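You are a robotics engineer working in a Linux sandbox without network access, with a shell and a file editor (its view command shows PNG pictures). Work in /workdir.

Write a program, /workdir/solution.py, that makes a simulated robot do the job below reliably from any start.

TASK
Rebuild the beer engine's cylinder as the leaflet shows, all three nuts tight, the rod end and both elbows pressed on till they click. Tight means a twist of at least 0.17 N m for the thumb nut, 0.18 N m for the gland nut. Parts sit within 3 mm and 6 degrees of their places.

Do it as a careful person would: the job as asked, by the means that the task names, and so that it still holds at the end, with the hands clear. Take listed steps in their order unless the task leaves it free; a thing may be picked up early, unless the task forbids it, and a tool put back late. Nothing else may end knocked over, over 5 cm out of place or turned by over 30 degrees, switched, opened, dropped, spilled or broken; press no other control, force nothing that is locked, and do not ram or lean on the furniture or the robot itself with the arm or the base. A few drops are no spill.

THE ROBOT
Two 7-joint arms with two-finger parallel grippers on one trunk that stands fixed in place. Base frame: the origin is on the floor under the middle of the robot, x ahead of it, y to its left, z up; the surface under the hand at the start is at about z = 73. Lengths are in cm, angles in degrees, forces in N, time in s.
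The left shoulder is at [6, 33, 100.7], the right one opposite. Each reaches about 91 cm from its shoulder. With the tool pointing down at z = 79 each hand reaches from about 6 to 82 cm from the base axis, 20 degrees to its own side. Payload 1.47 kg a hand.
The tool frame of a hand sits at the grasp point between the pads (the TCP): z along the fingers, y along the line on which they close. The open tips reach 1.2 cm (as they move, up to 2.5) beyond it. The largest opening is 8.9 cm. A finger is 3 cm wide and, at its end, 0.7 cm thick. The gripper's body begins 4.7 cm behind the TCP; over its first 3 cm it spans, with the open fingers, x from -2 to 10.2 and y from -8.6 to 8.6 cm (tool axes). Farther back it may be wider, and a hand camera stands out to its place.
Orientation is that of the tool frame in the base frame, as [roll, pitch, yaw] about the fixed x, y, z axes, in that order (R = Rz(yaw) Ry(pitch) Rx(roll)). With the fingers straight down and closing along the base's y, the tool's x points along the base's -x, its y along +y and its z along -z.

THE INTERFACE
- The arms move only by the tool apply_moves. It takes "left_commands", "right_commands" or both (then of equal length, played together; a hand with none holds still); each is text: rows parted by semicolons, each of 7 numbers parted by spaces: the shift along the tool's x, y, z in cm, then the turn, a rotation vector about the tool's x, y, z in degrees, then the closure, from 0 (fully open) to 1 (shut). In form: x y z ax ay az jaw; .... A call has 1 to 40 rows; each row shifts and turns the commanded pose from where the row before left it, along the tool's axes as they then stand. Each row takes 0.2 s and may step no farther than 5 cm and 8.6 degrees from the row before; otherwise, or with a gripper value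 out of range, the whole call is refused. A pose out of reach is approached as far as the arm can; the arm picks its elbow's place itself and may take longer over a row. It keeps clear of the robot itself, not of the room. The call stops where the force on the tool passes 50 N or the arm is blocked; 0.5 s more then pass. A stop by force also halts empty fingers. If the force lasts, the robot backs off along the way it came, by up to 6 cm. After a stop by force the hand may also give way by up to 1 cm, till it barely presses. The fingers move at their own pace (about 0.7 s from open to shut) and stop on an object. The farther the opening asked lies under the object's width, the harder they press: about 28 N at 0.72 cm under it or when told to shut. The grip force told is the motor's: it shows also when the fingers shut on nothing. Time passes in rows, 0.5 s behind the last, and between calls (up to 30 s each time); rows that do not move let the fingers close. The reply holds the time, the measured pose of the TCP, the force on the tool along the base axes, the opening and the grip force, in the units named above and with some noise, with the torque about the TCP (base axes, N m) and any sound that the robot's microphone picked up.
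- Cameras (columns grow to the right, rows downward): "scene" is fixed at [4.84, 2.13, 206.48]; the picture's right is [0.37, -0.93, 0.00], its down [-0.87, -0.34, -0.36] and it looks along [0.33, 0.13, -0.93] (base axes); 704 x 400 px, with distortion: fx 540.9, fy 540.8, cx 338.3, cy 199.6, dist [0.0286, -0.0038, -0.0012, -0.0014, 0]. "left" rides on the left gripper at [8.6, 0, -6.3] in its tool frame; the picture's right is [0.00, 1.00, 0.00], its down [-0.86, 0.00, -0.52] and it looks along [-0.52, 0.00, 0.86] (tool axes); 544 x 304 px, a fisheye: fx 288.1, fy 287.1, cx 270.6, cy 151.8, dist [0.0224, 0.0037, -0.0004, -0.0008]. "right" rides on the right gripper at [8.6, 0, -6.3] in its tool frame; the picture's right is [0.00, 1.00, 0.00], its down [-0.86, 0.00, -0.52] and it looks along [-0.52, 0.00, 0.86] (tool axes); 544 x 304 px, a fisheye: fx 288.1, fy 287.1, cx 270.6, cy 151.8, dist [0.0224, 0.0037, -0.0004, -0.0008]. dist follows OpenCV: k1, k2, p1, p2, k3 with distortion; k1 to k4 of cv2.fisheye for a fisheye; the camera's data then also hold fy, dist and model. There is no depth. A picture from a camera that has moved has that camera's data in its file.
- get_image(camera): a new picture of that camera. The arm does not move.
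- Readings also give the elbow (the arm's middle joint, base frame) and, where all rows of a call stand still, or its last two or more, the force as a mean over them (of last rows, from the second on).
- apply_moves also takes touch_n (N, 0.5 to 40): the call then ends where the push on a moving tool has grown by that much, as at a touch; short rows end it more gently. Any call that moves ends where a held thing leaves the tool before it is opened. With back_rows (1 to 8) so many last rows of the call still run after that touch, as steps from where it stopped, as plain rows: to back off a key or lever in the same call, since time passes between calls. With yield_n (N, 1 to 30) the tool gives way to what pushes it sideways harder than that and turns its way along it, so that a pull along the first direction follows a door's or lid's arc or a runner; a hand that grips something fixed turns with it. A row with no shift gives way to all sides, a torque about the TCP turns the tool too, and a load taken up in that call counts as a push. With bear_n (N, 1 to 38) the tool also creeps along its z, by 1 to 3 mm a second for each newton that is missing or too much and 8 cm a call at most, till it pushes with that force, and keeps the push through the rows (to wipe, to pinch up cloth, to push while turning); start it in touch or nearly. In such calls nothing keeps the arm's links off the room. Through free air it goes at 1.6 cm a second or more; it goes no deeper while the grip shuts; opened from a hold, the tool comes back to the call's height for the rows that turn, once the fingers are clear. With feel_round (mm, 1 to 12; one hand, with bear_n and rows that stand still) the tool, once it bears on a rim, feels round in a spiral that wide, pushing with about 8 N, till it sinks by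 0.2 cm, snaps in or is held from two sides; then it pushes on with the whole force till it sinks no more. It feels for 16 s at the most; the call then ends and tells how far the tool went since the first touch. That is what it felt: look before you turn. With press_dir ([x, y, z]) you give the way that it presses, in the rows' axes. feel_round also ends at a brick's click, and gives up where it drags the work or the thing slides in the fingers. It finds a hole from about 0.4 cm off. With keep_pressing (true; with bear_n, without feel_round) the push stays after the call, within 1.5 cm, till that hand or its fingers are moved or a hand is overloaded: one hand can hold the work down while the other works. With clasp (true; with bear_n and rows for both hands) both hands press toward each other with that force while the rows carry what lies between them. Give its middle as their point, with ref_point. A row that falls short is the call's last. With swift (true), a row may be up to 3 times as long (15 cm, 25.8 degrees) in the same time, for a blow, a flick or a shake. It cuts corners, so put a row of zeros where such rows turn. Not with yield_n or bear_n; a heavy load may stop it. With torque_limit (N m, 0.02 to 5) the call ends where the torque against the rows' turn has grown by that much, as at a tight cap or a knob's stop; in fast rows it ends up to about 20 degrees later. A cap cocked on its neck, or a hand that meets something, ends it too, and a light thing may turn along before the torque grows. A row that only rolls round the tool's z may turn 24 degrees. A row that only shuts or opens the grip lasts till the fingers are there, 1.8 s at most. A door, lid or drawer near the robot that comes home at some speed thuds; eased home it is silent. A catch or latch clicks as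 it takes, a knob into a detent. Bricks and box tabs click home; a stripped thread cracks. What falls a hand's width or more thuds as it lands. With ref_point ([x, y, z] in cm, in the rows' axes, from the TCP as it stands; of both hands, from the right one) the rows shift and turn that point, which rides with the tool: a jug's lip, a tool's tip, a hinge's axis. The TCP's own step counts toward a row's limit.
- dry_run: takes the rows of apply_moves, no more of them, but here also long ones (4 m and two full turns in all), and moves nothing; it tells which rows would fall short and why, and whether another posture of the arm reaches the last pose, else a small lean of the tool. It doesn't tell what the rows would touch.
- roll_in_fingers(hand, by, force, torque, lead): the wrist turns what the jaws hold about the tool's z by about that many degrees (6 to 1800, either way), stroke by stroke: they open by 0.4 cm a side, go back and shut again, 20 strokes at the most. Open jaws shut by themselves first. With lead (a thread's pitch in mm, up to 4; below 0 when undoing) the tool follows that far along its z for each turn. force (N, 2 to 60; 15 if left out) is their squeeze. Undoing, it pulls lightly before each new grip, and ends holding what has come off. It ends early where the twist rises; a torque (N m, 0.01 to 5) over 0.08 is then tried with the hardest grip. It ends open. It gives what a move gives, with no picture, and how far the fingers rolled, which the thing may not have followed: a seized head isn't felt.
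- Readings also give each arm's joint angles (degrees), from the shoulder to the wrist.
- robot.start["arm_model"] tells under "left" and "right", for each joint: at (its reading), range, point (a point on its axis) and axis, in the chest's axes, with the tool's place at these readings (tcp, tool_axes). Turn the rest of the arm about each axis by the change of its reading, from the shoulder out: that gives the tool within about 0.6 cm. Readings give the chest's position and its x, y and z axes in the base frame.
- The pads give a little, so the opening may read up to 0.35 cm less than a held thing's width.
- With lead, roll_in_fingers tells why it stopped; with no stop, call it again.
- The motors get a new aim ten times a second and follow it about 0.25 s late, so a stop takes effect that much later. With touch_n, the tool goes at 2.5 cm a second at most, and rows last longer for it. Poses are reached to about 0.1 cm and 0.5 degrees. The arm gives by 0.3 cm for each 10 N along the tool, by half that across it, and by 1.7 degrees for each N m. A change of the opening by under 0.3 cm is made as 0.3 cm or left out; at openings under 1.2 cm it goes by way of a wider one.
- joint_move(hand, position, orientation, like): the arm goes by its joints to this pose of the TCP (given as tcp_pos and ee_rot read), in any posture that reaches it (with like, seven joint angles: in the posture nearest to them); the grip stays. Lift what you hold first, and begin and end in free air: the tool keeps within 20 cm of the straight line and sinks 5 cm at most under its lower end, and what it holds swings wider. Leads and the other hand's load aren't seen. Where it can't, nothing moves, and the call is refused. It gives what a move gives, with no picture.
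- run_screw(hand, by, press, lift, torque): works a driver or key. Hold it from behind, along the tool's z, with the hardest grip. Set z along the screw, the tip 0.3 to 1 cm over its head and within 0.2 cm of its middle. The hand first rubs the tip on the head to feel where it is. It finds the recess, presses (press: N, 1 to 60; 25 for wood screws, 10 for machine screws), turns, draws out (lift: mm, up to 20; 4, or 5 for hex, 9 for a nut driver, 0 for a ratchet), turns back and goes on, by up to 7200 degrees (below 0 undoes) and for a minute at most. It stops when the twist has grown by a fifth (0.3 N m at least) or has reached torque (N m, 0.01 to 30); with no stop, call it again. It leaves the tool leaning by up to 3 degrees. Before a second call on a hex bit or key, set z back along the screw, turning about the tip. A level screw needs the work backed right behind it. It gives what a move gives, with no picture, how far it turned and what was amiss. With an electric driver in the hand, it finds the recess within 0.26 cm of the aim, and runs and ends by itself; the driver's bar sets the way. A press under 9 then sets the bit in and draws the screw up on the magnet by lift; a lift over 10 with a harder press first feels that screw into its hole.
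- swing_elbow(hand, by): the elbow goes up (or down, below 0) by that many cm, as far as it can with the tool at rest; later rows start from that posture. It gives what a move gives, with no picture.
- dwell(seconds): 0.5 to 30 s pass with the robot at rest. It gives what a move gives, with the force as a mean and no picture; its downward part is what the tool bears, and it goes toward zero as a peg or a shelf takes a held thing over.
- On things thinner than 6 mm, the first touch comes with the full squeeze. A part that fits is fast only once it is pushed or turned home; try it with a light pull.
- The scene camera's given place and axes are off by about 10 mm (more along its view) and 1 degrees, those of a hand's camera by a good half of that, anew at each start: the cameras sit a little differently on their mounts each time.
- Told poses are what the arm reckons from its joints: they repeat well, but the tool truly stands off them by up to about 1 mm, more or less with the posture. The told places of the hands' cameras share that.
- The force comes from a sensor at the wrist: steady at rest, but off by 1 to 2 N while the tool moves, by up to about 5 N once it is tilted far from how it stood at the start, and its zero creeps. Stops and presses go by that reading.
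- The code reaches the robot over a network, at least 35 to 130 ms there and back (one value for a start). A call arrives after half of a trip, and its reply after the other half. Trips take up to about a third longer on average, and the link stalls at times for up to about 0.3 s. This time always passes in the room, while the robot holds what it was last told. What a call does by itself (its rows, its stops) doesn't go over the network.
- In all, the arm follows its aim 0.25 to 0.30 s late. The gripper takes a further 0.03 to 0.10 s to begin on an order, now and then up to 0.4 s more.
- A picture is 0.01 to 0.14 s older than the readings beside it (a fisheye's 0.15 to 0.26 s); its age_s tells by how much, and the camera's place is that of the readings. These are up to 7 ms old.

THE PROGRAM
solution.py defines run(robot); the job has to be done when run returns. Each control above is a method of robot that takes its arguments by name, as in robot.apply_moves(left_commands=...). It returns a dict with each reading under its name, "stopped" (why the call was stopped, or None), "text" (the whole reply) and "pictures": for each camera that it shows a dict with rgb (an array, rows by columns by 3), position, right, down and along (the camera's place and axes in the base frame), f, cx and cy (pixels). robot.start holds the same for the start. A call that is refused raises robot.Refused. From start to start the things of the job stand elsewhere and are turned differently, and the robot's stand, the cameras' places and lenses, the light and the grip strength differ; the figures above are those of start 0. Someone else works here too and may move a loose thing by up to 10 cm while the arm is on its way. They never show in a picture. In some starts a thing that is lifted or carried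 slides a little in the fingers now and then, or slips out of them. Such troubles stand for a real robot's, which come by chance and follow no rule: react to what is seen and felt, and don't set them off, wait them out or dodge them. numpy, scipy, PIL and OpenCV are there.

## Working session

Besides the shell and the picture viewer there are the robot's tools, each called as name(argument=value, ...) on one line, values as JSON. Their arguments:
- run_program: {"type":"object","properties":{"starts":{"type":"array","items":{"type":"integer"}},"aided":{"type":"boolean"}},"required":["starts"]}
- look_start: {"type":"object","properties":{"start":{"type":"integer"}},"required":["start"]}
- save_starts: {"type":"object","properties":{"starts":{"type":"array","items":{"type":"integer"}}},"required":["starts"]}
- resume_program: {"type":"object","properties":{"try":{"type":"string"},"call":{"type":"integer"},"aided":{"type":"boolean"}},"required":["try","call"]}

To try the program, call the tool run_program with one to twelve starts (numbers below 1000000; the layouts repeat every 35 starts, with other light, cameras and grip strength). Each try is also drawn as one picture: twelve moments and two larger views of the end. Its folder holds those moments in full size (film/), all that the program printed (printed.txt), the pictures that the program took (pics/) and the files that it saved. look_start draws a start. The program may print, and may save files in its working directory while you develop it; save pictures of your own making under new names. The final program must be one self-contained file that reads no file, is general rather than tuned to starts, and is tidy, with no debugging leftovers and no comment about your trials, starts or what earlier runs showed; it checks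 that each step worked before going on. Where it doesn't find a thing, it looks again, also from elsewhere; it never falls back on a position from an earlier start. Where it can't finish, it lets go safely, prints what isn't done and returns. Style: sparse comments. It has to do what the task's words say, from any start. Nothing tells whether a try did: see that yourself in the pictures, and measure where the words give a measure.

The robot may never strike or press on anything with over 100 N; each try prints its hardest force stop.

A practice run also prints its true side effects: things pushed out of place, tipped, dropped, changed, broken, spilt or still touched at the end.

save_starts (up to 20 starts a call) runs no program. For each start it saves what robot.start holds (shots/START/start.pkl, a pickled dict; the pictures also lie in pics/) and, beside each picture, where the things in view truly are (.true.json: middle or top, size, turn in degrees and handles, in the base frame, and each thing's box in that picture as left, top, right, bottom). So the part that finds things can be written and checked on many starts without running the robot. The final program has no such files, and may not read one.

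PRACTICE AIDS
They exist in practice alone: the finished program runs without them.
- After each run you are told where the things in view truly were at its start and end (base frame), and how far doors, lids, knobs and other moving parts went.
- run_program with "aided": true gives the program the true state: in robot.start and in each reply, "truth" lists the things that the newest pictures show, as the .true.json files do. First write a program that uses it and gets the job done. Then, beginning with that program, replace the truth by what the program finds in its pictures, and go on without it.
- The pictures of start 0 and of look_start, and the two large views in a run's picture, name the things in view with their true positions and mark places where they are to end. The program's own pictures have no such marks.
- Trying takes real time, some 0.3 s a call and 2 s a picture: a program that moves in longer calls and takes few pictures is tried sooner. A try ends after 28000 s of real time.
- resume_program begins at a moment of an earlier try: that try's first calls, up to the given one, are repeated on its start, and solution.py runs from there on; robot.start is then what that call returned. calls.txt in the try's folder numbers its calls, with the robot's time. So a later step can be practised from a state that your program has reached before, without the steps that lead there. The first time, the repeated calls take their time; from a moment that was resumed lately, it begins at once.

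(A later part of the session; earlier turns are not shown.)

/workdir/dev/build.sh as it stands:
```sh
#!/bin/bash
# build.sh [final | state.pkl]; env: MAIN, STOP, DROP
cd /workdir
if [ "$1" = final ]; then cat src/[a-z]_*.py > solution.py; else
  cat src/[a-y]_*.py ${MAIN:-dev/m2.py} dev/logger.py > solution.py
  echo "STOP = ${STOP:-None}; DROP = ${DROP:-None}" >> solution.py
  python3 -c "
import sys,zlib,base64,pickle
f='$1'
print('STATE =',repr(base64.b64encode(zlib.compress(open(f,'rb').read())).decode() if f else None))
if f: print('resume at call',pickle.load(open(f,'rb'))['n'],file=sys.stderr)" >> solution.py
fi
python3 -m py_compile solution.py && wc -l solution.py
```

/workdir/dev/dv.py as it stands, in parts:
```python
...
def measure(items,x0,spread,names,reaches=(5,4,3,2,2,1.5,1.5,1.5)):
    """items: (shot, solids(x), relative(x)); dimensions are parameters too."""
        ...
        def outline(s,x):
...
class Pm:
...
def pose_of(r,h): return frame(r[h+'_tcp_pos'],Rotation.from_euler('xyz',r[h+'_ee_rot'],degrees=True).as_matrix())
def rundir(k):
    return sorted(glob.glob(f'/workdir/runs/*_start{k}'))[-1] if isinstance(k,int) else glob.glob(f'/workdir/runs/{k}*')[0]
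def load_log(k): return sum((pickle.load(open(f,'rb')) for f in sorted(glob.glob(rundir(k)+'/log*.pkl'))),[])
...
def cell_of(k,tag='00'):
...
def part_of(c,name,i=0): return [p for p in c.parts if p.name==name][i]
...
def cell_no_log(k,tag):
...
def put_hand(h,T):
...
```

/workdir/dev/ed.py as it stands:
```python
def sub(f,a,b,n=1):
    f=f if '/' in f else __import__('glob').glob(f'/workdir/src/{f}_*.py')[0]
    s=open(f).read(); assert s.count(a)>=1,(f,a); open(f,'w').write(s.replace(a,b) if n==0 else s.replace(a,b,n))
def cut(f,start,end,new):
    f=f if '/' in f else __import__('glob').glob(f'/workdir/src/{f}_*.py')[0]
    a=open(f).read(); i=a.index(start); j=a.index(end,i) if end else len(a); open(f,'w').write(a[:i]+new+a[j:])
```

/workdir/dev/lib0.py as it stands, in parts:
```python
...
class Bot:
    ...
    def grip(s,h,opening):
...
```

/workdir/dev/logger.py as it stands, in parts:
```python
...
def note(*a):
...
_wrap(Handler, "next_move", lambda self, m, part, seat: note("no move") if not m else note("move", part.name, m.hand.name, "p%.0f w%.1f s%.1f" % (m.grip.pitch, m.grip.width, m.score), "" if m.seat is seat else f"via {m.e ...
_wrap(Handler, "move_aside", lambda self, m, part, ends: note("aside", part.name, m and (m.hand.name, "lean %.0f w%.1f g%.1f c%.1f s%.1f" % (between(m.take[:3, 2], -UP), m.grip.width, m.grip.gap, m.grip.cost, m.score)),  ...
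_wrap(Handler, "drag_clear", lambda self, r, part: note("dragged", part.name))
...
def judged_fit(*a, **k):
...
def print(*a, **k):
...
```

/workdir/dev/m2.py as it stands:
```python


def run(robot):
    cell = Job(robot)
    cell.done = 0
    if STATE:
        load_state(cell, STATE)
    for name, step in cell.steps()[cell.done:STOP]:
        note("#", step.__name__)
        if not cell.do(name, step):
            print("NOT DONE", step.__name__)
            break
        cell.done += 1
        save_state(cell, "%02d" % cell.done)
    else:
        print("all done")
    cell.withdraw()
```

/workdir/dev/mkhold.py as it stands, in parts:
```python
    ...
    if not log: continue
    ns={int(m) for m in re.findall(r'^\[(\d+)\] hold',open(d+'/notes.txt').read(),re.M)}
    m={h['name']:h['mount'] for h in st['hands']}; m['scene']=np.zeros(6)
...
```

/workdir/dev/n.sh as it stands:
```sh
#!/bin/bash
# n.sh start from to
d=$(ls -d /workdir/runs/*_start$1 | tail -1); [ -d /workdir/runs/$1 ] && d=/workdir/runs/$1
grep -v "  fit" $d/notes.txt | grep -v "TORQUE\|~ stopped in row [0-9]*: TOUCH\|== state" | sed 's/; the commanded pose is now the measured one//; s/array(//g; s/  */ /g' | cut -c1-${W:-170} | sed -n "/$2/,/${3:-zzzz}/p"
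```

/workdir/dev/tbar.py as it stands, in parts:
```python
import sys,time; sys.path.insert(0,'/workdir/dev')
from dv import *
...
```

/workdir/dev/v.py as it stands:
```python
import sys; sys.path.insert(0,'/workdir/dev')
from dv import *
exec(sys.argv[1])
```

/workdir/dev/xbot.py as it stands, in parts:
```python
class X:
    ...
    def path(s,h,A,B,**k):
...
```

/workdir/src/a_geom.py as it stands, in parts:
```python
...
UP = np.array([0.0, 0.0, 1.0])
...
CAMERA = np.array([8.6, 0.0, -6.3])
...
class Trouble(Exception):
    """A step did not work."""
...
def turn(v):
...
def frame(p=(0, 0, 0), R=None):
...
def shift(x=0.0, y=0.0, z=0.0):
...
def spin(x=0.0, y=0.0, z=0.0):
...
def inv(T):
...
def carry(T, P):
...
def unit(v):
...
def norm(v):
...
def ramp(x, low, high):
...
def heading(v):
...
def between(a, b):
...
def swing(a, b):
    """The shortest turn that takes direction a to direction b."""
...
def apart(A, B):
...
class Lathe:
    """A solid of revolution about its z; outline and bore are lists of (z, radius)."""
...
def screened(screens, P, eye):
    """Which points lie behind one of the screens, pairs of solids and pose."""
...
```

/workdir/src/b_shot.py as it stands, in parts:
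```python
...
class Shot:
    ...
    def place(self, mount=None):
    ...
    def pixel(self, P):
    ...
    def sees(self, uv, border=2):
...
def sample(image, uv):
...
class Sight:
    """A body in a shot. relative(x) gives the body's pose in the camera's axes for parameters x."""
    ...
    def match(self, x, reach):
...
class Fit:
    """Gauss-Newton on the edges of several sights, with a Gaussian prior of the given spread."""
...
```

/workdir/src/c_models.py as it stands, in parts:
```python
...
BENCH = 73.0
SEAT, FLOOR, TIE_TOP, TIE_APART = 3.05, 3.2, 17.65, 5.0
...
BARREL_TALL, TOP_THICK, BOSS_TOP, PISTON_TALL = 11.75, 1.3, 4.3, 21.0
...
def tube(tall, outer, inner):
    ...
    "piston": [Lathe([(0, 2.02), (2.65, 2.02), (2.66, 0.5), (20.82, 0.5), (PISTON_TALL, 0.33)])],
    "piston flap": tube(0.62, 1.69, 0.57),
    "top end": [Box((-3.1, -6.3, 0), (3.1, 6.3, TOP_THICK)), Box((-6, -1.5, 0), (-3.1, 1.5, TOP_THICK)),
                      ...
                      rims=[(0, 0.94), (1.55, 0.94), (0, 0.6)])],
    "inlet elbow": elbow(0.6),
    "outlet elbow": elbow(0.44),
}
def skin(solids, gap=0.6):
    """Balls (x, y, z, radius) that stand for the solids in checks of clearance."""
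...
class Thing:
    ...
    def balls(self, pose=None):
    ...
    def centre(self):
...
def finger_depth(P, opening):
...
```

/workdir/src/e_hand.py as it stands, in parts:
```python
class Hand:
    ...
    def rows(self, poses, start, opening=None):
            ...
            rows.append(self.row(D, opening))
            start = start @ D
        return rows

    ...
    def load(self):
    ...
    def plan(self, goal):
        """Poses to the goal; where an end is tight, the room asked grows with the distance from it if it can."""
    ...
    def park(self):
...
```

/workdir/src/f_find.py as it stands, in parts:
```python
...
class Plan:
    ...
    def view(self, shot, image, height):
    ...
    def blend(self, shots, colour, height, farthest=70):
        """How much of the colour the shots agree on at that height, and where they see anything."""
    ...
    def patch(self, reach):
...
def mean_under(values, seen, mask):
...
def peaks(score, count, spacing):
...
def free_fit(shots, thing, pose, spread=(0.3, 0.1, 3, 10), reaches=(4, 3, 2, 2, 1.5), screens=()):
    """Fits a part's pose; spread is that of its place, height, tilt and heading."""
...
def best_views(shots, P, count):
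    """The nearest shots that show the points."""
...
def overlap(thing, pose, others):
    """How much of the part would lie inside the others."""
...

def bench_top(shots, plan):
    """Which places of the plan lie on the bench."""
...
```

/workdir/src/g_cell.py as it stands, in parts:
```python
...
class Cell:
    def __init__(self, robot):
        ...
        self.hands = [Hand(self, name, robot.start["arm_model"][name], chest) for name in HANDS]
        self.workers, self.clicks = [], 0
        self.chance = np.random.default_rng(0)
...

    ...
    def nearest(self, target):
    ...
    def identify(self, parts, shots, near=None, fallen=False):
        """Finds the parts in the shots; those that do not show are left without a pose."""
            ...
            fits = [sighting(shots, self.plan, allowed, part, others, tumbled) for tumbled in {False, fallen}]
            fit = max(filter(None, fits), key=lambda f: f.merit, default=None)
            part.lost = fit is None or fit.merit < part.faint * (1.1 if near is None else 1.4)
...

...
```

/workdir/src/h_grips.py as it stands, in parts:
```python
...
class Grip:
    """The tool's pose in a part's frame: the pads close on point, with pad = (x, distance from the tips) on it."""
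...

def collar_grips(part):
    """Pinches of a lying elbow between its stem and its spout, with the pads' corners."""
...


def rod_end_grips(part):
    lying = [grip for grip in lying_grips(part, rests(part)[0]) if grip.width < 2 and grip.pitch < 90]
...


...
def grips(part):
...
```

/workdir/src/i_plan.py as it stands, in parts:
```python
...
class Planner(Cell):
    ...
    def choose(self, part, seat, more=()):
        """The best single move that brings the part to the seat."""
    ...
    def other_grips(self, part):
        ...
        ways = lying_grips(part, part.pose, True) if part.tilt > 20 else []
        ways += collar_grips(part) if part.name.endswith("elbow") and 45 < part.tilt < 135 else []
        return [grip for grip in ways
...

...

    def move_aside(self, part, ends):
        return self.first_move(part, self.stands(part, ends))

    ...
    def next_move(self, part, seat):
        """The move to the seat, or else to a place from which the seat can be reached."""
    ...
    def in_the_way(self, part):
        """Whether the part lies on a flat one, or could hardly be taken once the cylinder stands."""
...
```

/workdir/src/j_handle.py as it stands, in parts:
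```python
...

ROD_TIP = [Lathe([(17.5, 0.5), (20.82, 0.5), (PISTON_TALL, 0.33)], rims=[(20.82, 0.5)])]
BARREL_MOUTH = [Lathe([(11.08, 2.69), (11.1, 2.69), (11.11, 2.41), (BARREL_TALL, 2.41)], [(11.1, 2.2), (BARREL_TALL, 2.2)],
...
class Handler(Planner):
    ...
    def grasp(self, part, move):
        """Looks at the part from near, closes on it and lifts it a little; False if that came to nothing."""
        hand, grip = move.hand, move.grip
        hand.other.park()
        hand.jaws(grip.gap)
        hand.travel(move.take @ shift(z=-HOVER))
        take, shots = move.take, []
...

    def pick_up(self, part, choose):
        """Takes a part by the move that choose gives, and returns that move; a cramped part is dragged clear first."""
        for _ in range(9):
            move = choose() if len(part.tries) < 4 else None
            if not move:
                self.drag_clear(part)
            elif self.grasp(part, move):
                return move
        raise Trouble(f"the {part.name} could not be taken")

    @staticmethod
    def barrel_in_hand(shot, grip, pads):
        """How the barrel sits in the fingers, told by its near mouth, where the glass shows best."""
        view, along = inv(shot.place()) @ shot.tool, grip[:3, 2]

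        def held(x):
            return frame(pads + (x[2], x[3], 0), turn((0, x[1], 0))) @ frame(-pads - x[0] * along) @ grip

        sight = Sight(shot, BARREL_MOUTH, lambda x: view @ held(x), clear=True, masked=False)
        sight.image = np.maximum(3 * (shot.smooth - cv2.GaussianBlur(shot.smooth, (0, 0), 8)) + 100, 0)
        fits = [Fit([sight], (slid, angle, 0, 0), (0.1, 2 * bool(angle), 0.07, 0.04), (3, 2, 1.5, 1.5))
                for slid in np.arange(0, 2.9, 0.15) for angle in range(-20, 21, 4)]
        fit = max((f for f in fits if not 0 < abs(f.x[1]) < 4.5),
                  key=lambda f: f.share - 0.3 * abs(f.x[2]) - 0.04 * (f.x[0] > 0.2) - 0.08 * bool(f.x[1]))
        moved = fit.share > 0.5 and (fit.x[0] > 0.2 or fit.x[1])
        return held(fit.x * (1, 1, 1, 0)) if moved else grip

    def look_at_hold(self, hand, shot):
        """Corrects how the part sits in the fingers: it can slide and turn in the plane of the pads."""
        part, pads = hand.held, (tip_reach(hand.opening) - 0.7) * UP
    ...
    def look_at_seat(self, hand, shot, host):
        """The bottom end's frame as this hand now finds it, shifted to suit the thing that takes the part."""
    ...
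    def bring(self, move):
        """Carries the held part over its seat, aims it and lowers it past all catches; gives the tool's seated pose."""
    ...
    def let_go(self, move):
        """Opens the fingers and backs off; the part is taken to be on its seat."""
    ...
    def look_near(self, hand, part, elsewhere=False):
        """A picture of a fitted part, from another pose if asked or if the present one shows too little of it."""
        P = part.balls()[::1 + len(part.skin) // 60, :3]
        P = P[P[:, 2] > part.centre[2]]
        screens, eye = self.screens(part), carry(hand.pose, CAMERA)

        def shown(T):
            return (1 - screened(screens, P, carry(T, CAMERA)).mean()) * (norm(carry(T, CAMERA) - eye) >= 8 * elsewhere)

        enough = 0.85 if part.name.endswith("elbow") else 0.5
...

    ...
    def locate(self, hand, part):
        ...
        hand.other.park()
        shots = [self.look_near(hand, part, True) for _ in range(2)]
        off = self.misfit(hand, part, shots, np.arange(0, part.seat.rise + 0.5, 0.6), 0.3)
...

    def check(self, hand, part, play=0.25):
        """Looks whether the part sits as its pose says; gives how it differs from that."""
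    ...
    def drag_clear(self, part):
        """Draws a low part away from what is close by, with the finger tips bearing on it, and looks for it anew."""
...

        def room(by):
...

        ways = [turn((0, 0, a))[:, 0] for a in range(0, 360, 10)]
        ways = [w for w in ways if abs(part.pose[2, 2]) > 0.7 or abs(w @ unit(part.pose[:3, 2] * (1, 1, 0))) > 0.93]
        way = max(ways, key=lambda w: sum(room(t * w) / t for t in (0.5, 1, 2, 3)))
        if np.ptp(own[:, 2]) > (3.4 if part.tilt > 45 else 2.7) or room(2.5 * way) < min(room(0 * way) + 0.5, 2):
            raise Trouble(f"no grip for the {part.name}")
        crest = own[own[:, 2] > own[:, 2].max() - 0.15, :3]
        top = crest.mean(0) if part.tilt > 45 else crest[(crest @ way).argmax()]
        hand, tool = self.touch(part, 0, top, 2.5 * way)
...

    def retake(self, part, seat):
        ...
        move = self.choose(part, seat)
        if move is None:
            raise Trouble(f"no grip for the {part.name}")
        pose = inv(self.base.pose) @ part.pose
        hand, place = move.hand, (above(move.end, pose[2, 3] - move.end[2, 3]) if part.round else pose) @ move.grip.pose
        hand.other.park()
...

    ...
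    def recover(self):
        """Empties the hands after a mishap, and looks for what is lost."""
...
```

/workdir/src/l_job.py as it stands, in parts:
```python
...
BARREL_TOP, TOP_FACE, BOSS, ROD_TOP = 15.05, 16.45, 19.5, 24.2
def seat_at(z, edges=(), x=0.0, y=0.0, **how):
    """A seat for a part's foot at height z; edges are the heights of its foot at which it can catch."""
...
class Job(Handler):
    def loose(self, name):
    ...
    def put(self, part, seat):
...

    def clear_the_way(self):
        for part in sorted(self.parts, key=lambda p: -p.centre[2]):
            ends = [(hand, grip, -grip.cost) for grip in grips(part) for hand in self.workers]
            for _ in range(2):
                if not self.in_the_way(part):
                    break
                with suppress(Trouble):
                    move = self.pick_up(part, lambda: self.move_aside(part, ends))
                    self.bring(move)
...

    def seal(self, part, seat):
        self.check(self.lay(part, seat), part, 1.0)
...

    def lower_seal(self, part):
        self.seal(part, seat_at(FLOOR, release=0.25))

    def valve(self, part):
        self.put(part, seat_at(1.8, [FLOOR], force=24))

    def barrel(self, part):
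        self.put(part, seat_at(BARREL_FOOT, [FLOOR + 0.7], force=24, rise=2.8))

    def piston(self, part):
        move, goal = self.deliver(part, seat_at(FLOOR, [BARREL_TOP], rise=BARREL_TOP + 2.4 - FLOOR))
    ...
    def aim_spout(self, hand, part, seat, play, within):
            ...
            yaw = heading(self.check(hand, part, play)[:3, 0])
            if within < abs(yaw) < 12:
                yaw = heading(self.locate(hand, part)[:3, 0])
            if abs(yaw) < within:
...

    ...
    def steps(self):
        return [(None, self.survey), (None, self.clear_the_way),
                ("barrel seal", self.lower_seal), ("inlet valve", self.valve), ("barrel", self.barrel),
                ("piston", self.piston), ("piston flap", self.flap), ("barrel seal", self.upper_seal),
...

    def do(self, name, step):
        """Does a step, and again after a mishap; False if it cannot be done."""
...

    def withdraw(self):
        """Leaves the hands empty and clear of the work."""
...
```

View /tmp/m.png

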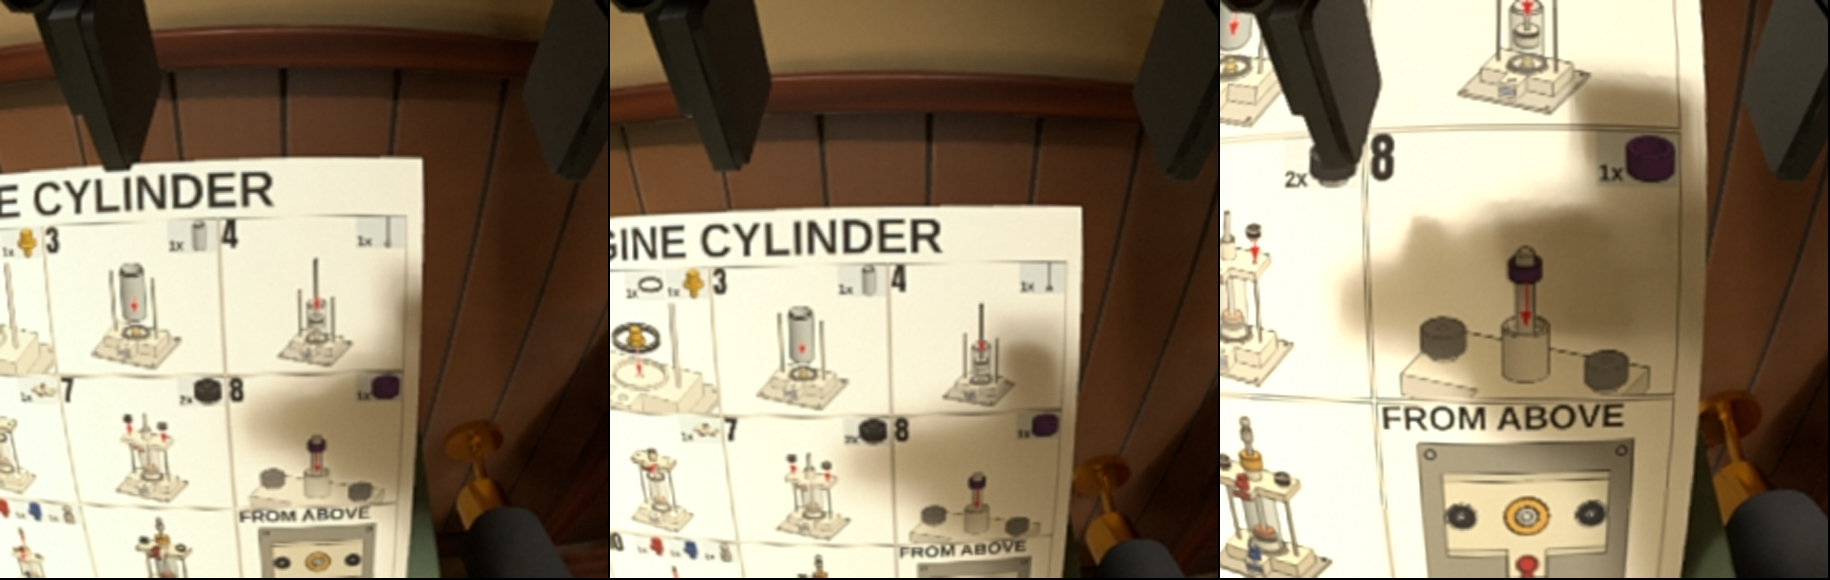

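```bash
cd /workdir && cat > /tmp/e.py <<'EOF'
import sys; sys.path.insert(0,'/workdir/dev')
from ed import *
sub('e','            start = start @ D\n','            start = frame(carry(start, D[:3, 3]), T[:3, :3])\n')
sub('l','''            if within < abs(yaw) < 12:
''','''            if abs(yaw) > within:
''')
sub('j','''        if move is None:
            raise Trouble(f"no grip for the {part.name}")
        pose = inv''','''        if move is None:
            part.lost = True
            raise Trouble(f"no grip for the {part.name}")
        pose = inv''')
sub('l','("barrel seal", self.lower_seal), ("inlet valve", self.valve), ("barrel"','("inlet valve", self.valve), ("barrel seal", self.lower_seal), ("barrel"')
cut('l','    def lower_seal(','    def barrel(','''    def valve(self, part):
        self.put(part, seat_at(1.8, [FLOOR], force=24))

    def lower_seal(self, part):
        self.seal(part, seat_at(FLOOR, release=0.25, rise=2.0))

''')
cut('j','    def pick_up(','    @staticmethod\n    def barrel_in_hand','''    def pick_up(self, part, choose):
        """Takes a part by the move that choose gives, and returns that move; a cramped part gets room first."""
        for _ in range(9):
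            move = len(part.tries) < 4 and choose()
            if move and self.grasp(part, move):
                return move
            if not move and not (len(part.tries) < 4 and self.make_room(part, choose)):
                self.drag_clear(part)
        raise Trouble(f"the {part.name} could not be taken")

    def put_aside(self, part):
        move = self.pick_up(part, lambda: self.move_aside(part))
        self.bring(move)
        self.let_go(move)

    def make_room(self, part, choose):
        """Puts aside the neighbour that keeps the hands from a part; False if there is none."""
        near = [p for p in self.parts if p.loose and p is not part and p.pose is not None
                and apart(p.pose, part.pose) < 6 + p.skin[:, 2].max()]
        for other in sorted(near, key=lambda p: apart(p.pose, part.pose))[:3]:
            pose, other.pose = other.pose, None
            move = choose()
            other.pose = pose
            if move and self.move_aside(other):
                self.put_aside(other)
                return True
        return False

''')
sub('i','''    def move_aside(self, part, ends):
        return self''','''    def move_aside(self, part, ends=None):
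        if ends is None:
            ends = [(hand, grip, -grip.cost) for grip in grips(part) for hand in self.workers]
        return self''')
cut('l','    def clear_the_way(','    def seal(','''    def clear_the_way(self):
        for part in 2 * sorted(self.parts, key=lambda p: -p.centre[2]):
            if self.in_the_way(part):
                with suppress(Trouble):
                    self.put_aside(part)
                self.recover()

''')
cut('j','        ways = [turn((0, 0, a))[:, 0] for a in range(0, 360, 10)]','        crest = own','''        ways = [turn((0, 0, a))[:, 0] for a in range(0, 360, 10)]
        ways = [w for w in ways if room(2.5 * w) > min(room(0 * w) + 0.5, 2)]
        if np.ptp(own[:, 2]) > (3.4 if part.tilt > 45 else 2.7) or not ways:
            raise Trouble(f"no grip for the {part.name}")
        # Drawn across its axis, a lying part only rolls.
        way = max(ways, key=lambda w: sum(room(t * w) / t for t in (0.5, 1, 2, 3)) + 1.5 * (w @ part.pose[:3, 2]) ** 4)
''')
sub('f','''def bench_top(''','''def propped_piston(shots, plan, allowed, thing, others):
    """Finds a fallen piston at any slope: first its white head, then the rod as a streak that leads away from it."""
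    r = np.hypot(*plan.patch(4.5))
    values, seen = plan.blend(shots, "white", 2.3)
    inside, cover = mean_under(values, seen, r < 1.7)
    score = (inside - mean_under(values, seen, (r > 2.9) & (r < 4))[0]) * (cover > 0.6) * allowed
    turns = np.array([spin(z=yaw) @ spin(y=tilt) for yaw in range(0, 360, 2) for tilt in range(20, 106, 4)])
    axes, fits = turns[:, None, :3, 2], []
    for head in (plan.P[i, j] + 2.1 * UP for top, i, j in peaks(score, 6, 12) if top > 0.1):
        P, streak = head + np.arange(4, 19.5, 1.5)[:, None] * axes, np.zeros(len(turns))
        views = best_views(shots, head[None], 4)
        for s in views:
            across = unit(np.cross(axes, P - s.place()[:3, 3]))
            a, b, c, d = (np.log(sample(s.smooth, s.pixel(P + k * across)) + 20) for k in (-0.9, -0.3, 0.3, 0.9))
            step = np.minimum(np.linalg.norm(a - b, axis=-1), np.linalg.norm(d - c, axis=-1))
            streak += (ramp(step, 0.05, 0.3) * s.sees(s.pixel(P)) * (P[..., 2] > BENCH)).mean(1)
        poses = [frame(head) @ turns[k] @ shift(z=-1.3) for k in np.argsort(-streak)[:60]]
        poses = [T for T in poses if views and overlap(thing, T, others) < 0.3]
        fits += [judged_fit(views, thing, T, (0.5, 0.3, 4, 4), reaches=(6, 5, 4, 3, 2, 2, 1.5)) for T in poses[:12:2]]
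    return max(fits, key=lambda f: f.merit, default=None)


def bench_top(''')
sub('g','''            fit = max(filter(None, fits)''','''            if fallen and part.name == "piston":
                fits.append(propped_piston(shots, self.plan, allowed, part, others))
            fit = max(filter(None, fits)''')
cut('l','    def do(self','    def withdraw','''    def secure(self, part, step):
        """Fits a part again if a mishap has knocked it off its seat."""
        try:
            self.check(self.nearest(part.centre), part, 0.4)
        except Trouble:
            part.loose = True
            if not self.do(part.name, step):
                raise

    def do(self, name, step):
        """Does a step, and again after a mishap; False if it cannot be done."""
        parts, self.clicks = [self.loose(name)] if name else [], 0
        for attempt in range(6):
            try:
                self.recover()
                if attempt and name in ("barrel", "piston", "top end") and apart(parts[0].pose, self.base.pose) > 1.5:
                    self.secure(*self.latest)
                step(*parts)
            except (Trouble, self.robot.Refused) as trouble:
                print(f"{step.__name__}: {trouble}")
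            else:
                for part in parts:
                    part.loose, self.latest = False, (part, step)
                return True
        return False

''')
sub('g','self.workers, self.clicks = [], 0','self.workers, self.clicks, self.latest = [], 0, None')
sub('j','''        P = part.balls()[::1 + len(part.skin) // 60, :3]
''','''        hand.other.park()
        P = part.balls()[::1 + len(part.skin) // 60, :3]
''')
sub('j','''        hand.other.park()
        shots = [self.look_near''','''        shots = [self.look_near''')
sub('j','''            return (1 - screened(screens, P, carry(T, CAMERA)).mean()) * (norm(carry(T, CAMERA) - eye) >= 8 * elsewhere)
''','''            ray = carry(inv(T), part.centre) - CAMERA
            fair = norm(ray) < 32 and between(ray, (-0.52, 0, 0.86)) < 35 and norm(carry(T, CAMERA) - eye) >= 8 * elsewhere
            return fair * (1 - screened(screens, P, carry(T, CAMERA)).mean())
''')
sub('/workdir/dev/logger.py','lambda self, m, part, ends: note("aside"','lambda self, m, part, ends=None: note("aside"')
EOF
python3 /tmp/e.py; cat > /tmp/t2.py <<'EOF'
import sys; sys.path.insert(0,'/workdir/dev')
from dv import *
c,sh=cell_of(21,'05'); p=part_of(c,'piston'); ks=[k for k in sh if k>210]
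for h in c.hands: put_hand(h,h.aim)
for grp,near in ((ks[:3],np.array([56,8,73])),(ks[:15],None),(ks[15:27],None)):
    t=time.time(); c.identify([p],[sh[k] for k in grp],near,True); print(p.lost, p.pose is not None and (p.centre,p.tilt),time.time()-t)
seat=seat_at(FLOOR,[BARREL_TOP])
for i in range(3):
    t=time.time(); m=c.next_move(p,seat); print(m and (m.hand.name,round(m.grip.pitch),m.grip.width,round(m.score,1),m.end[:3,2:].T.round(1).tolist(),carry(m.grip.pose,(0,0,1.5)).round(1)),'%.0fs'%(time.time()-t))
    if not m or m.seat is seat: break
    p.pose=c.base.pose@m.end
for k,n in ((14,'outlet elbow'),(6,'inlet elbow')):
    c=cell_no_log(k,'01'); p=part_of(c,n); c.put_aside=lambda o: print('aside',o.name)
    t=time.time(); print(k,c.make_room(p,lambda:c.move_aside(p)),time.time()-t)
EOF
python3 /tmp/t2.py; W=130 dev/n.sh 22 "# clear" "# lower" | head; W=130 dev/n.sh 24 "# top" "# first" | head -30
```

```text
False (array([55.353,  4.239, 76.662]), 79.46884832007382) 7.3559043407440186
False (array([55.373,  3.649, 76.629]), 80.76841610807817) 6.495526075363159
False (array([55.321,  3.636, 76.454]), 80.23973857653444) 6.215727090835571
('left', 68, np.float64(4.04), np.float64(5.1), [[0.0, 0.0, 1.0], [-6.0, 20.0, 0.0]], array([0.6, 0. , 2.1])) 8s
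('left', 0, 1.0, np.float64(4.3), [[0.0, 0.0, 1.0], [0.0, 0.0, 3.2]], array([ 0. ,  0. , 15.8])) 0s
aside barrel
14 True 6.045541763305664
aside barrel
6 True 13.008141279220581
[46] # clear_the_way
[46] aside outlet elbow None (-5.7,4.6,0.1-2.5 y-58 t90)
[46] trouble no grip for the outlet elbow
[53] sought [('outlet elbow', [-5.7, 4.7, 1.2]), 85, '(-5.7,4.6,0.1-2.5 y-58 t90)')] merit 0.73 n 204
[53] aside outlet elbow ('right', 'lean 48 w1.8 g2.3 c1.3 s3.2') (-5.7,4.6,0.1-2.5 y-58 t90)
[66] close False 2.28 0.1 
[66] aside outlet elbow None (-5.7,4.6,0.1-2.5 y-58 t90)
[66] trouble no grip for the outlet elbow
[77] sought [('outlet elbow', [-5.7, 4.7, 1.2]), 90, '(-5.7,4.6,0.1-2.5 y-58 t90)')] merit 0.48 n 192
[77] # lower_seal
[277] # top_end
[281] tip [0.85 0.44 0. ] (0.1,0.1,3.2-24.2 y-108 t0)
[281] move top end right p15 w2.6 s3.5 
[289] close True 2.6 26.5 err [0.02 0.02 0.04] tilt 0/0
[292] hold err [ 0.04 -0. 0.06] tilt 0/0
[295] lower 9.07 [-0.27 0.28 1.61] err [0.05 0.01 0.05] tilt 0/0
[296] ~ the right tool went since the first touch: [0.18, 0.04, -0.01]
[296] feel [ 62.03 7.67 102.24] [-0.29 -0.08 7.81] err [0.04 0.06 0.04] tilt 1/0
[303] hold err [ 0.05 -0.01 0.08] tilt 1/0
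[305] hold err [0.04 0.06 0.03] tilt 1/1
[310] lower 9.08 [ 0.05 -0.08 0.34] err [0.1 0.02 0.04] tilt 1/0
[311] ~ the right tool went since the first touch: [0.05, -0.25, 0.02]
[311] feel [ 61.93 7.37 102.26] [0.06 0.25 8. ] err [ 0.02 -0.04 0.02] tilt 1/0
[319] hold err [ 0.09 -0.01 0.12] tilt 1/0
[323] lower 9.04 [-0.23 -0.37 1.89] err [ 0.01 -0. 0.08] tilt 1/0
[324] ~ the right tool went since the first touch: [0.19, 0.03, 0.01]
[324] feel [ 62.02 7.65 102.21] [0.15 0.15 7.83] err [0.02 0.09 0.09] tilt 1/0
[329] trouble the top end does not go in
[329] !! top_end: the top end does not go in
[333] hold err [0.04 0.03 0.08] tilt 1/0
[336] lower -0.02 [-0.24 -0.36 2.52] err [0.12 0.08 0.04] tilt 0/0
[344] tip [0.09 0.2 0. ] (0.1,0.1,3.2-24.2 y-108 t0)
[344] move top end right p15 w2.6 s3.5 
[354] close True 2.6 25.4 err [ 0.06 -0. 0.04] tilt 0/0
[357] hold err [ 0.03 -0.03 0.08] tilt 0/0
[362] lower -0.00 [ 0.23 -0.75 1.64] err [ 0.06 -0.03 0.02] tilt 0/0
[370] press True -0.00:7 -0.00:9 -0.01:12 -0.01:15 -0.00:4 -0.00:2 -0.00:2 -0.00:1 err [0.08 0.02 0.02] tilt 0/0
[373] seated top end (-1.5,-0.0,15.1-19.5 y-90 t0) saw ([ 0.01, -0.06, -0.04]), 'tilt 0 yaw -0.0') merit 0.72 n 414
[373] # first_nut
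```

```bash
cd /workdir && cat > /tmp/e.py <<'EOF'
import sys; sys.path.insert(0,'/workdir/dev')
from ed import *
cut('h','def collar_grips','def rod_end_grips','''def limb_grips(part):
    """Pinches of a lying elbow's collar, stem or spout, with the pads' corners."""
    body, spout = part.solids
    found, own = [], skin(part.solids, 0.15)
    for limb, z in ((body, 1.65), (body, 1.3), (body, 0.65), (body, 0.3), (spout, 1.4), (spout, 1.8)):
        pose, width = part.pose @ limb.at, 2 * np.interp(z, *limb.outline.T)
        for yaw, roll, pitch in product((0, 180), (0, 20, -20), (20, -20, 32, -32, 45, -41, 60)) if abs(pose[2, 2]) < 0.7 else ():
            level = spin(x=roll) @ spin(z=-yaw - heading(pose[:3, 2])) @ frame(R=part.pose[:3, :3])
            corner = carry(level @ limb.at, z * UP) - 0.33 * UP
            grip = Grip(width, corner, 0, pitch, (-1.5 * np.sign(pitch), 0), 1 + abs(roll) / 60, 0.7)
            grip.pose = inv(level) @ grip.pose
            grip.pitch = between(grip.pose[:3, 2], -UP)
            if (finger_depth(carry(inv(grip.pose), own[:, :3]), width) - own[:, 3]).min() > -0.03:
                found.append(grip)
    return found


''')
sub('i','collar_grips(part) if part.name.endswith("elbow") and 45 < part.tilt < 135 else []','limb_grips(part) if part.name.endswith("elbow") else []')
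EOF
python3 /tmp/e.py; cat > /tmp/t2.py <<'EOF'
import sys; sys.path.insert(0,'/workdir/dev')
from dv import *
for k in (21,22,4,6,8,9,10,14,15,31,3,24):
    c=cell_no_log(k,'01')
    for p in c.parts:
            if not c.in_the_way(p): continue
            t=time.time()
            m=c.move_aside(p)
            print(k,p.name,carry(inv(c.base.pose),p.centre).round(1),round(p.tilt),m and (m.hand.name,'lean %.0f w%.2f c%.1f s%.1f'%(between(m.take[:3,2],-UP),m.grip.width,m.grip.cost,m.score)),'%.0fs'%(time.time()-t))
EOF
python3 /tmp/t2.py; grep -h " tip " runs/03[23]*/notes.txt | awk '{gsub(/[\[\]]/," "); if ($3*$3+$4*$4>0.07) print}' | cut -c1-80; W=130 dev/n.sh 30 "# flap" "# upper" | head -8;  python3 dev/v.py "
c,sh=cell_of(24,'08'); p=part_of(c,'piston'); p.solids=ROD_TIP; ims=draw_on([sh[k] for k in sh if 277<k<=281 or 340<k<=344],p,c.base.pose@shift(0.1,0.1,FLOOR),330)
tile(ims)"
```

```text
21 inlet elbow [-5.7 -3.4  1.3] 81 ('left', 'lean 48 w1.78 c1.3 s1.2') 3s
22 outlet elbow [-5.7  4.6  1.2] 87 ('right', 'lean 48 w1.78 c1.3 s3.2') 3s
6 inlet elbow [12.2  7.9  0.9] 85 None 7s
6 outlet elbow [8.3 1.3 0.7] 90 ('left', 'lean 1 w3.29 c0.5 s5.2') 6s
9 outlet elbow [10.   4.7  0.7] 90 ('left', 'lean 1 w3.29 c0.0 s4.1') 9s
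10 outlet elbow [ 2.7 10.6  0.8] 96 ('left', 'lean 12 w3.38 c0.6 s4.9') 5s
14 outlet elbow [6.6 3.2 1. ] 91 None 8s
15 inlet elbow [-19.2  20.6   1.1] 62 ('left', 'lean 3 w3.29 c0.0 s6.1') 5s
31 outlet elbow [-24.7  -4.3   0.7] 90 ('left', 'lean 20 w0.88 c1.0 s5.2') 5s
31 inlet valve [-13.1   8.2   2.2] 3 ('left', 'lean 3 w1.42 c0.0 s6.4') 2s
3 outlet elbow [-23.7  13.6   0.9] 99 ('right', 'lean 30 w3.29 c0.3 s6.0') 5s
24 outlet elbow [-12.   24.    1.1] 89 ('left', 'lean 45 w1.78 c1.3 s4.3') 7s
24 rod end [ 0.4 -9.5  0.9] 97 ('right', 'lean 1 w3.72 c1.5 s3.8') 3s
 281  tip  0.85 0.44 0.    (0.1,0.1,3.2-24.2 y-108 t0)
[309] # flap
[315] tip [ 0.07 -0. 0. ] (0.1,-0.1,3.2-24.2 y141 t0)
[315] move piston flap left p0 w3.4 s4.1 
[323] close True 3.19 7.4 err [0.01 0.06 0.09] tilt 0/0
[326] hold err [0.15 0.04 0.17] tilt 0/2
[329] lower 18.06 [-0.4 0.33 0.57] err [ 0.12 -0.03 0.14] tilt 0/0
[331] hold err [ 0.15 -0.01 0.12] tilt 0/0
[334] lower 18.01 [-0.03 0.18 -0.02] err [0.05 0.06 0.2 ] tilt 1/0
```

View /tmp/m.png

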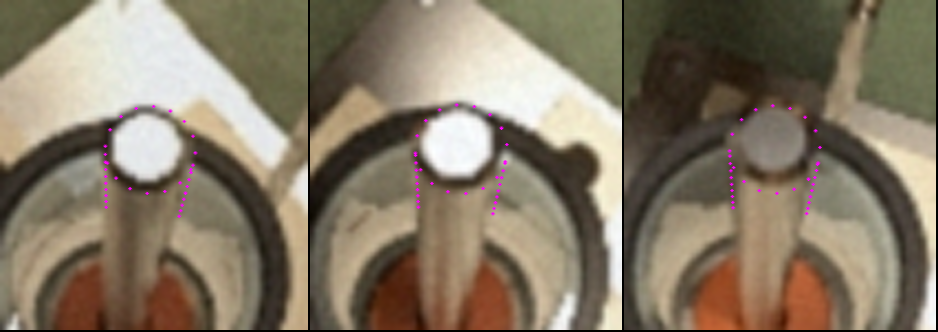

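```bash
cd /workdir && python3 dev/v.py "calls(24,277,281,'left')" | cut -c1-120; python3 dev/v.py "
c,sh=cell_of(24,'08'); ims=[sh[k].rgb[::-1,::-1,::-1] for k in sh if 277<k<=281]
c,sh=cell_of(30,'06'); ims+=[cv2.resize(sh[k].rgb[::-1,::-1,::-1][40:200,180:360],None,fx=2,fy=2) for k in sh if 325<k<=332]
tile(ims)";  W=130 dev/n.sh 30 "# flap" "# upper" | tail -n +9 | head -20
```

```text
277 pic right
278 apply 1  [ 29.99  43.   110.  ] [179.8  -0.2 -70. ] op 4.0 0.2 F [0.2, 0.8, -0.2] M [-0.12, 0.04, -0.01] 
279 pic right
280 apply 1  [ 30.    42.98 110.  ] [179.8  -0.2 -70. ] op 4.0 0.1 F [0.3, 0.2, -0.2] M [-0.03, 0.04, 0.0] 
281 pic right
[336] hold err [0.07 0.04 0.17] tilt 1/0
[340] lower 17.99 [-0.23 0.12 0.87] err [0.13 0.03 0.11] tilt 1/0
[340] trouble the piston flap does not go in
[340] !! flap: the piston flap does not go in
[344] hold err [ 0.1 -0.04 0.12] tilt 1/0
[349] lower 0.01 [ 0.2 -0.01 0.53] err [0.12 0.01 0.12] tilt 0/0
[355] tip [-0.02 0.03 0. ] (0.1,-0.1,3.2-24.2 y141 t0)
[355] move piston flap left p0 w3.4 s4.1 
[363] close True 3.19 7.2 err [ 0.11 -0.02 0.18] tilt 0/0
[366] hold err [ 0.12 -0.03 0.19] tilt 0/1
[371] lower 12.77 [ 0.15 -0.06 0.21] err [ 0.18 -0.02 0.24] tilt 1/0
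[372] ~ heard: thud
[374] seated piston flap (-0.0,0.0,6.0-6.8 y-48 t0) saw None merit 0.14 n 61
[378] seated piston flap (-0.0,0.0,6.0-6.8 y-48 t0) saw ([-0.07, -0.03, 0.1 ]), 'tilt 1 yaw -0.0') merit 0.00 n 0
[378] # upper_seal
```

View /tmp/m.png

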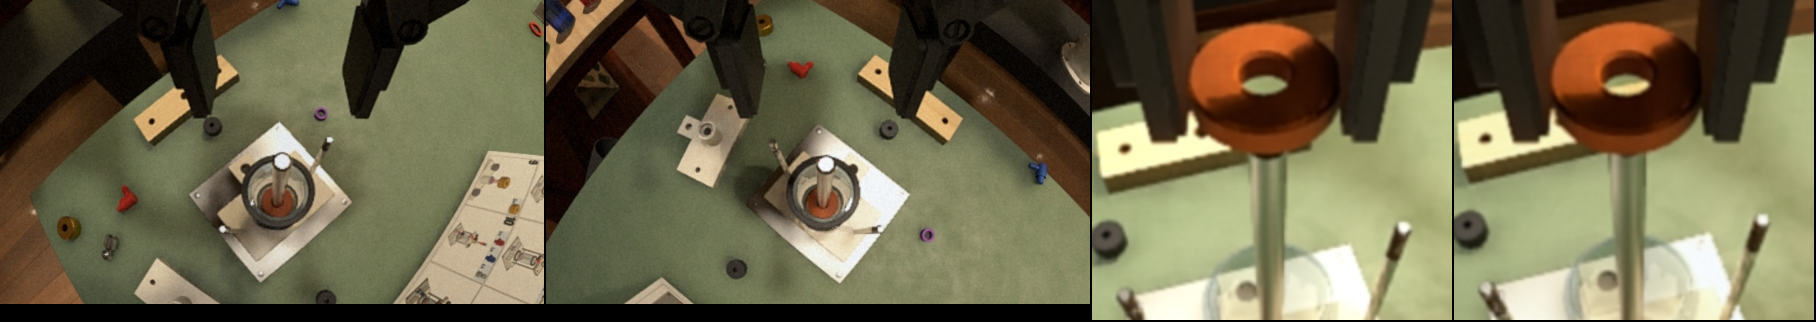

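```bash
cd /workdir && cat > dev/mkset.py <<'EOF'
import sys,re; sys.path.insert(0,'/workdir/dev')
from dv import *
tips=[];flaps=[]
for d in sorted(glob.glob('/workdir/runs/03[2-9]_start*')):
    k=os.path.basename(d)
    if not os.path.exists(d+'/state_06.pkl'): continue
    rundir=lambda _:d
    c,sh=cell_of(k,'06'); txt=open(d+'/notes.txt').read()
    for n in map(int,re.findall(r'^\[(\d+)\] tip',txt,re.M)):
        ss=[sh[j] for j in sorted(sh) if j<=n][-2:]; h=[h for h in c.hands if h.name==ss[0].cam][0]
        tips.append((k,n,[(s,c.look_at_seat(h,s,None)) for s in ss]))
    part=txt[txt.index('# flap'):].split('# upper')[0]
    for n in list(map(int,re.findall(r'^\[(\d+)\] hold',part,re.M)))[:1]:
        s=sh[n]; h=[h for h in c.hands if h.name==s.cam][0]
        t=[t for t in s.truth or [] if t['name']=='piston flap']
        if t: flaps.append((k,n,s,t[0],h.base))
pickle.dump((tips,flaps),open('/tmp/set.pkl','wb'))
EOF
python3 dev/mkset.py; cat > /tmp/t2.py <<'EOF'
import sys; sys.path.insert(0,'/workdir/dev')
from dv import *
tips,flaps=pickle.load(open('/tmp/set.pkl','rb'))
def leaning(x): return shift(z=FLOOR) @ frame(R=swing(UP, (x[0], x[1], PISTON_TALL)))
for nm,M in (('old',ROD_TIP),)+tuple((f'{z0} {r}',[Lathe([(z0,.5),(20.82,.5),(21,r)],rims=[(20.82,.5),(21,r)])]) for z0 in (17.5,12) for r in (0.33,0.38)):
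    R=[]
    for k,n,ss in tips:
        sights=[Sight(s,M,lambda x,view=inv(s.place())@B: view@leaning(x)) for s,B in ss]
        fits=sorted([Fit(sights,x,(0.3,0.3)) for x in product((0.01,-.4,.4,-.8,.8),repeat=2)],key=lambda f:-f.share)
        b=fits[0]; o=next((f.share for f in fits if norm(f.x-b.x)>0.1),0); R.append((b.share,b.share-o,norm(b.x)))
    R=np.array(R); print(nm,R.mean(0).round(2),R.min(0).round(2),R.max(0).round(2))
its=[]
P=Pm(h=(0.62,.3),R=(1.69,.2),r=(0.57,.2),h2=(0.62,.3))
for k,n,s,t,B in flaps:
    T=frame(np.array(t['centre'])-0.4*UP); f=free_fit([s],Thing('piston flap'),T,(0.2,0.2,3,0),(6,4,3,2,1.5))
    print(k,((f.pose[:3,3]-T[:3,3])@s.tool[:3,:3]).round(2),'%.2f'%f.share,t['tilt'],round(between(f.pose[:3,2],UP)),end=' | ')
EOF
python3 /tmp/t2.py
```

```text
Traceback (most recent call last):
  File "/workdir/dev/mkset.py", line 14, in <module>
    s=sh[n]; h=[h for h in c.hands if h.name==s.cam][0]
      ~~^^^
KeyError: 244
Traceback (most recent call last):
  File "/tmp/t2.py", line 3, in <module>
    tips,flaps=pickle.load(open('/tmp/set.pkl','rb'))
                           ~~~~^^^^^^^^^^^^^^^^^^^^^
FileNotFoundError: [Errno 2] No such file or directory: '/tmp/set.pkl'
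```

```bash
cd /workdir && sed -i '/rundir=lambda/d' dev/mkset.py && sed -i "s|else glob.glob(f'/workdir/runs/{k}\*')\[0\]|else sorted(glob.glob(f'/workdir/runs/{k}*'))[0]|" dev/dv.py && python3 dev/mkset.py && python3 /tmp/t2.py
```

```text
old [0.81 0.34 0.1 ] [0.51 0.03 0.01] [0.99 0.54 0.96]
17.5 0.33 [0.76 0.36 0.08] [0.59 0.19 0.01] [0.93 0.54 0.17]
17.5 0.38 [0.73 0.32 0.08] [0.57 0.06 0.01] [0.9  0.54 0.18]
12 0.33 [0.75 0.3  0.09] [0.63 0.16 0.01] [0.87 0.41 0.19]
12 0.38 [0.73 0.27 0.09] [0.58 0.09 0.  ] [0.86 0.42 0.2 ]
032_start10 [-0.17 -0.   -0.01] 0.81 0 1 | 032_start14 [-0.15 -0.01  0.03] 0.92 0 1 | 032_start21 [-0.12 -0.03  0.12] 0.92 0 1 | 032_start22 [-0.15 -0.03  0.01] 0.93 0 1 | 032_start26 [-0.14  0.05  0.09] 0.88 0 1 | 032_start31 [-0.07  0.04  0.03] 0.96 0 1 | 032_start4 [-0.14  0.04  0.04] 0.90 0 1 | 032_start6 [ 0.07  0.06 -0.2 ] 0.50 14 6 | 032_start70 [-0.19  0.06 -0.01] 0.90 0 1 | 032_start8 [-0.15  0.05 -0.01] 0.91 0 1 | 032_start9 [-0.14 -0.01 -0.01] 0.83 0 1 | 033_start10 [-0.13 -0.04  0.  ] 0.88 0 1 | 033_start14 [-0.14 -0.01  0.05] 0.92 0 1 | 033_start15 [-0.13 -0.02  0.05] 0.93 1 1 | 033_start2 [-0.21  0.07 -0.  ] 0.95 0 1 | 033_start22 [-0.13  0.03  0.05] 0.90 0 1 | 033_start24 [-0.19  0.09  0.02] 0.86 0 1 | 033_start3 [-0.11  0.01  0.06] 0.90 0 1 | 033_start30 [-0.1   0.04  0.05] 0.91 0 1 | 033_start4 [-0.19 -0.19 -0.11] 0.93 1 0 | 033_start6 [-0.12 -0.04  0.03] 0.83 0 1 | 033_start9 [-0.12  0.01  0.04] 0.89 0 1 | 
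```

```bash
cd /workdir && cat > /tmp/t2.py <<'EOF'
import sys,re; sys.path.insert(0,'/workdir/dev')
from dv import *
tips,flaps=pickle.load(open('/tmp/set.pkl','rb'))
P=Pm(h=(0.62,.3),R=(1.69,.2),r=(0.57,.2),z=(0,.3))
its=[(s,lambda x:tube(x[0],x[1],x[2]),lambda x,s=s,t=t: inv(s.place())@frame(np.array(t['centre'])+(x[3]-0.4)*UP)) for k,n,s,t,B in flaps if t['tilt']==0]
measure(its,P.x0,P.sp,P.names)
print({tuple(t['size']) for *_,t,B in flaps})
EOF
python3 /tmp/t2.py; cat > dev/bias.py <<'EOF'
import sys,re; sys.path.insert(0,'/workdir/dev')
from dv import *
D={}
for d in sorted(glob.glob(f'/workdir/runs/{sys.argv[1]}_start*')):
    log=load_log(os.path.basename(d)); step=None
    for l in open(d+'/notes.txt'):
        m=re.match(r'\[\d+\] # (\w+)',l)
        if m: step=m[1]
        m=re.match(r'\[(\d+)\] (hold|close True).* err \[(.*?)\]',l)
        if m and step!='clear_the_way':
            n=int(m[1]); nm,kw,r=log[n]; h=kw.get('camera') or [k for k in kw if 'commands' in k][0].split('_')[0]
            r=next(x[2] for x in log[n::-1] if 'left_tcp_pos' in x[2]); R=pose_of(r,h)[:3,:3]; y=unit(R[:,1]*(1,1,0)); e=np.array(m[3].split(),float)
            D.setdefault(step,{}).setdefault(m[2][:5],[]).append((e@np.cross(UP,y),e@y,e[2]))
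for s,v in D.items(): print(s,*[f'{k} {np.median(a,0).round(2)} sd {(1.48*np.median(abs(a-np.median(a,0)),0)).round(2)}' for k,a in v.items()])
EOF
python3 dev/bias.py 033
```

```text
h=0.600(0.012) R=1.669(0.004) r=0.581(0.006) z=0.122(0.010)
share [0.52 0.92 0.15 0.83 0.47 0.49 0.69 0.35 0.52 0.53 0.62 0.92 0.25 0.69 0.43 0.32 0.41 0.65 0.86]
{(3.4, 3.4, 0.8)}
lower_seal close [ 0.01 -0.04  0.09] sd [0.05 0.04 0.  ] hold [ 0.01 -0.    0.03] sd [0.06 0.06 0.04]
valve close [ 0.03 -0.01  0.07] sd [0.05 0.05 0.  ] hold [0.08 0.02 0.05] sd [0.1  0.05 0.04]
barrel close [ 0.02 -0.03  0.02] sd [0.04 0.03 0.  ] hold [ 0.02 -0.02 -0.01] sd [0.07 0.06 0.04]
piston close [ 0.04 -0.02  0.  ] sd [0.06 0.07 0.  ] hold [ 0.05 -0.01  0.  ] sd [0.05 0.06 0.04]
flap close [ 0.08 -0.04  0.08] sd [0.03 0.03 0.01] hold [ 0.08 -0.01  0.07] sd [0.04 0.05 0.06]
upper_seal close [-0.2   0.03  0.08] sd [0.05 0.04 0.01] hold [-0.    0.04 -0.05] sd [0.05 0.04 0.16]
top_end close [0.02 0.01 0.02] sd [0.06 0.02 0.02] hold [ 0.05 -0.01  0.03] sd [0.02 0.05 0.07]
first_nut close [ 0.05 -0.04  0.01] sd [0.08 0.04 0.  ] hold [ 0.04 -0.    0.01] sd [0.07 0.04 0.05]
second_nut close [ 0.04 -0.01  0.01] sd [0.05 0.03 0.  ] hold [0.06 0.   0.02] sd [0.04 0.04 0.03]
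tighten_both close [-0.    0.   -0.02] sd [0.04 0.03 0.08]
rod_seal close [ 0.05 -0.02  0.  ] sd [0.03 0.05 0.  ] hold [ 0.02 -0.04  0.02] sd [0.03 0.07 0.07]
gland_nut close [-0.03 -0.04 -0.1 ] sd [0.07 0.04 0.04] hold [-0.07 -0.03 -0.1 ] sd [0.04 0.06 0.04]
inlet_elbow close [ 0.04 -0.    0.  ] sd [0.12 0.05 0.01] hold [0.03 0.01 0.  ] sd [0.07 0.04 0.06]
outlet_elbow close [ 0.   -0.03  0.  ] sd [0.05 0.04 0.01] hold [-0.01  0.01 -0.02] sd [0.04 0.06 0.09]
rod_end close [ 0.03 -0.    0.02] sd [0.09 0.04 0.  ] hold [ 0.02  0.04 -0.06] sd [0.01 0.03 0.07]
```

```bash
cd /workdir && cat > /tmp/e.py <<'EOF'
import sys; sys.path.insert(0,'/workdir/dev')
from ed import *
sub('c','"piston flap": tube(0.62, 1.69, 0.57),','''"piston flap": [Lathe([(0, 1.3), (0.1, 1.67), (0.7, 1.67)], [(0, 0.58), (0.7, 0.58)],
                          rims=[(0.1, 1.67), (0.7, 1.67), (0.1, 0.58), (0.7, 0.58)])],''')
sub('j','rims=[(20.82, 0.5)])]','rims=[(20.82, 0.5), (PISTON_TALL, 0.33)])]')
EOF
python3 /tmp/e.py; bash dev/build.sh; mkdir -p dev/keep/v34; cp src/* dev/keep/v34/
```

```text
3046 solution.py
```

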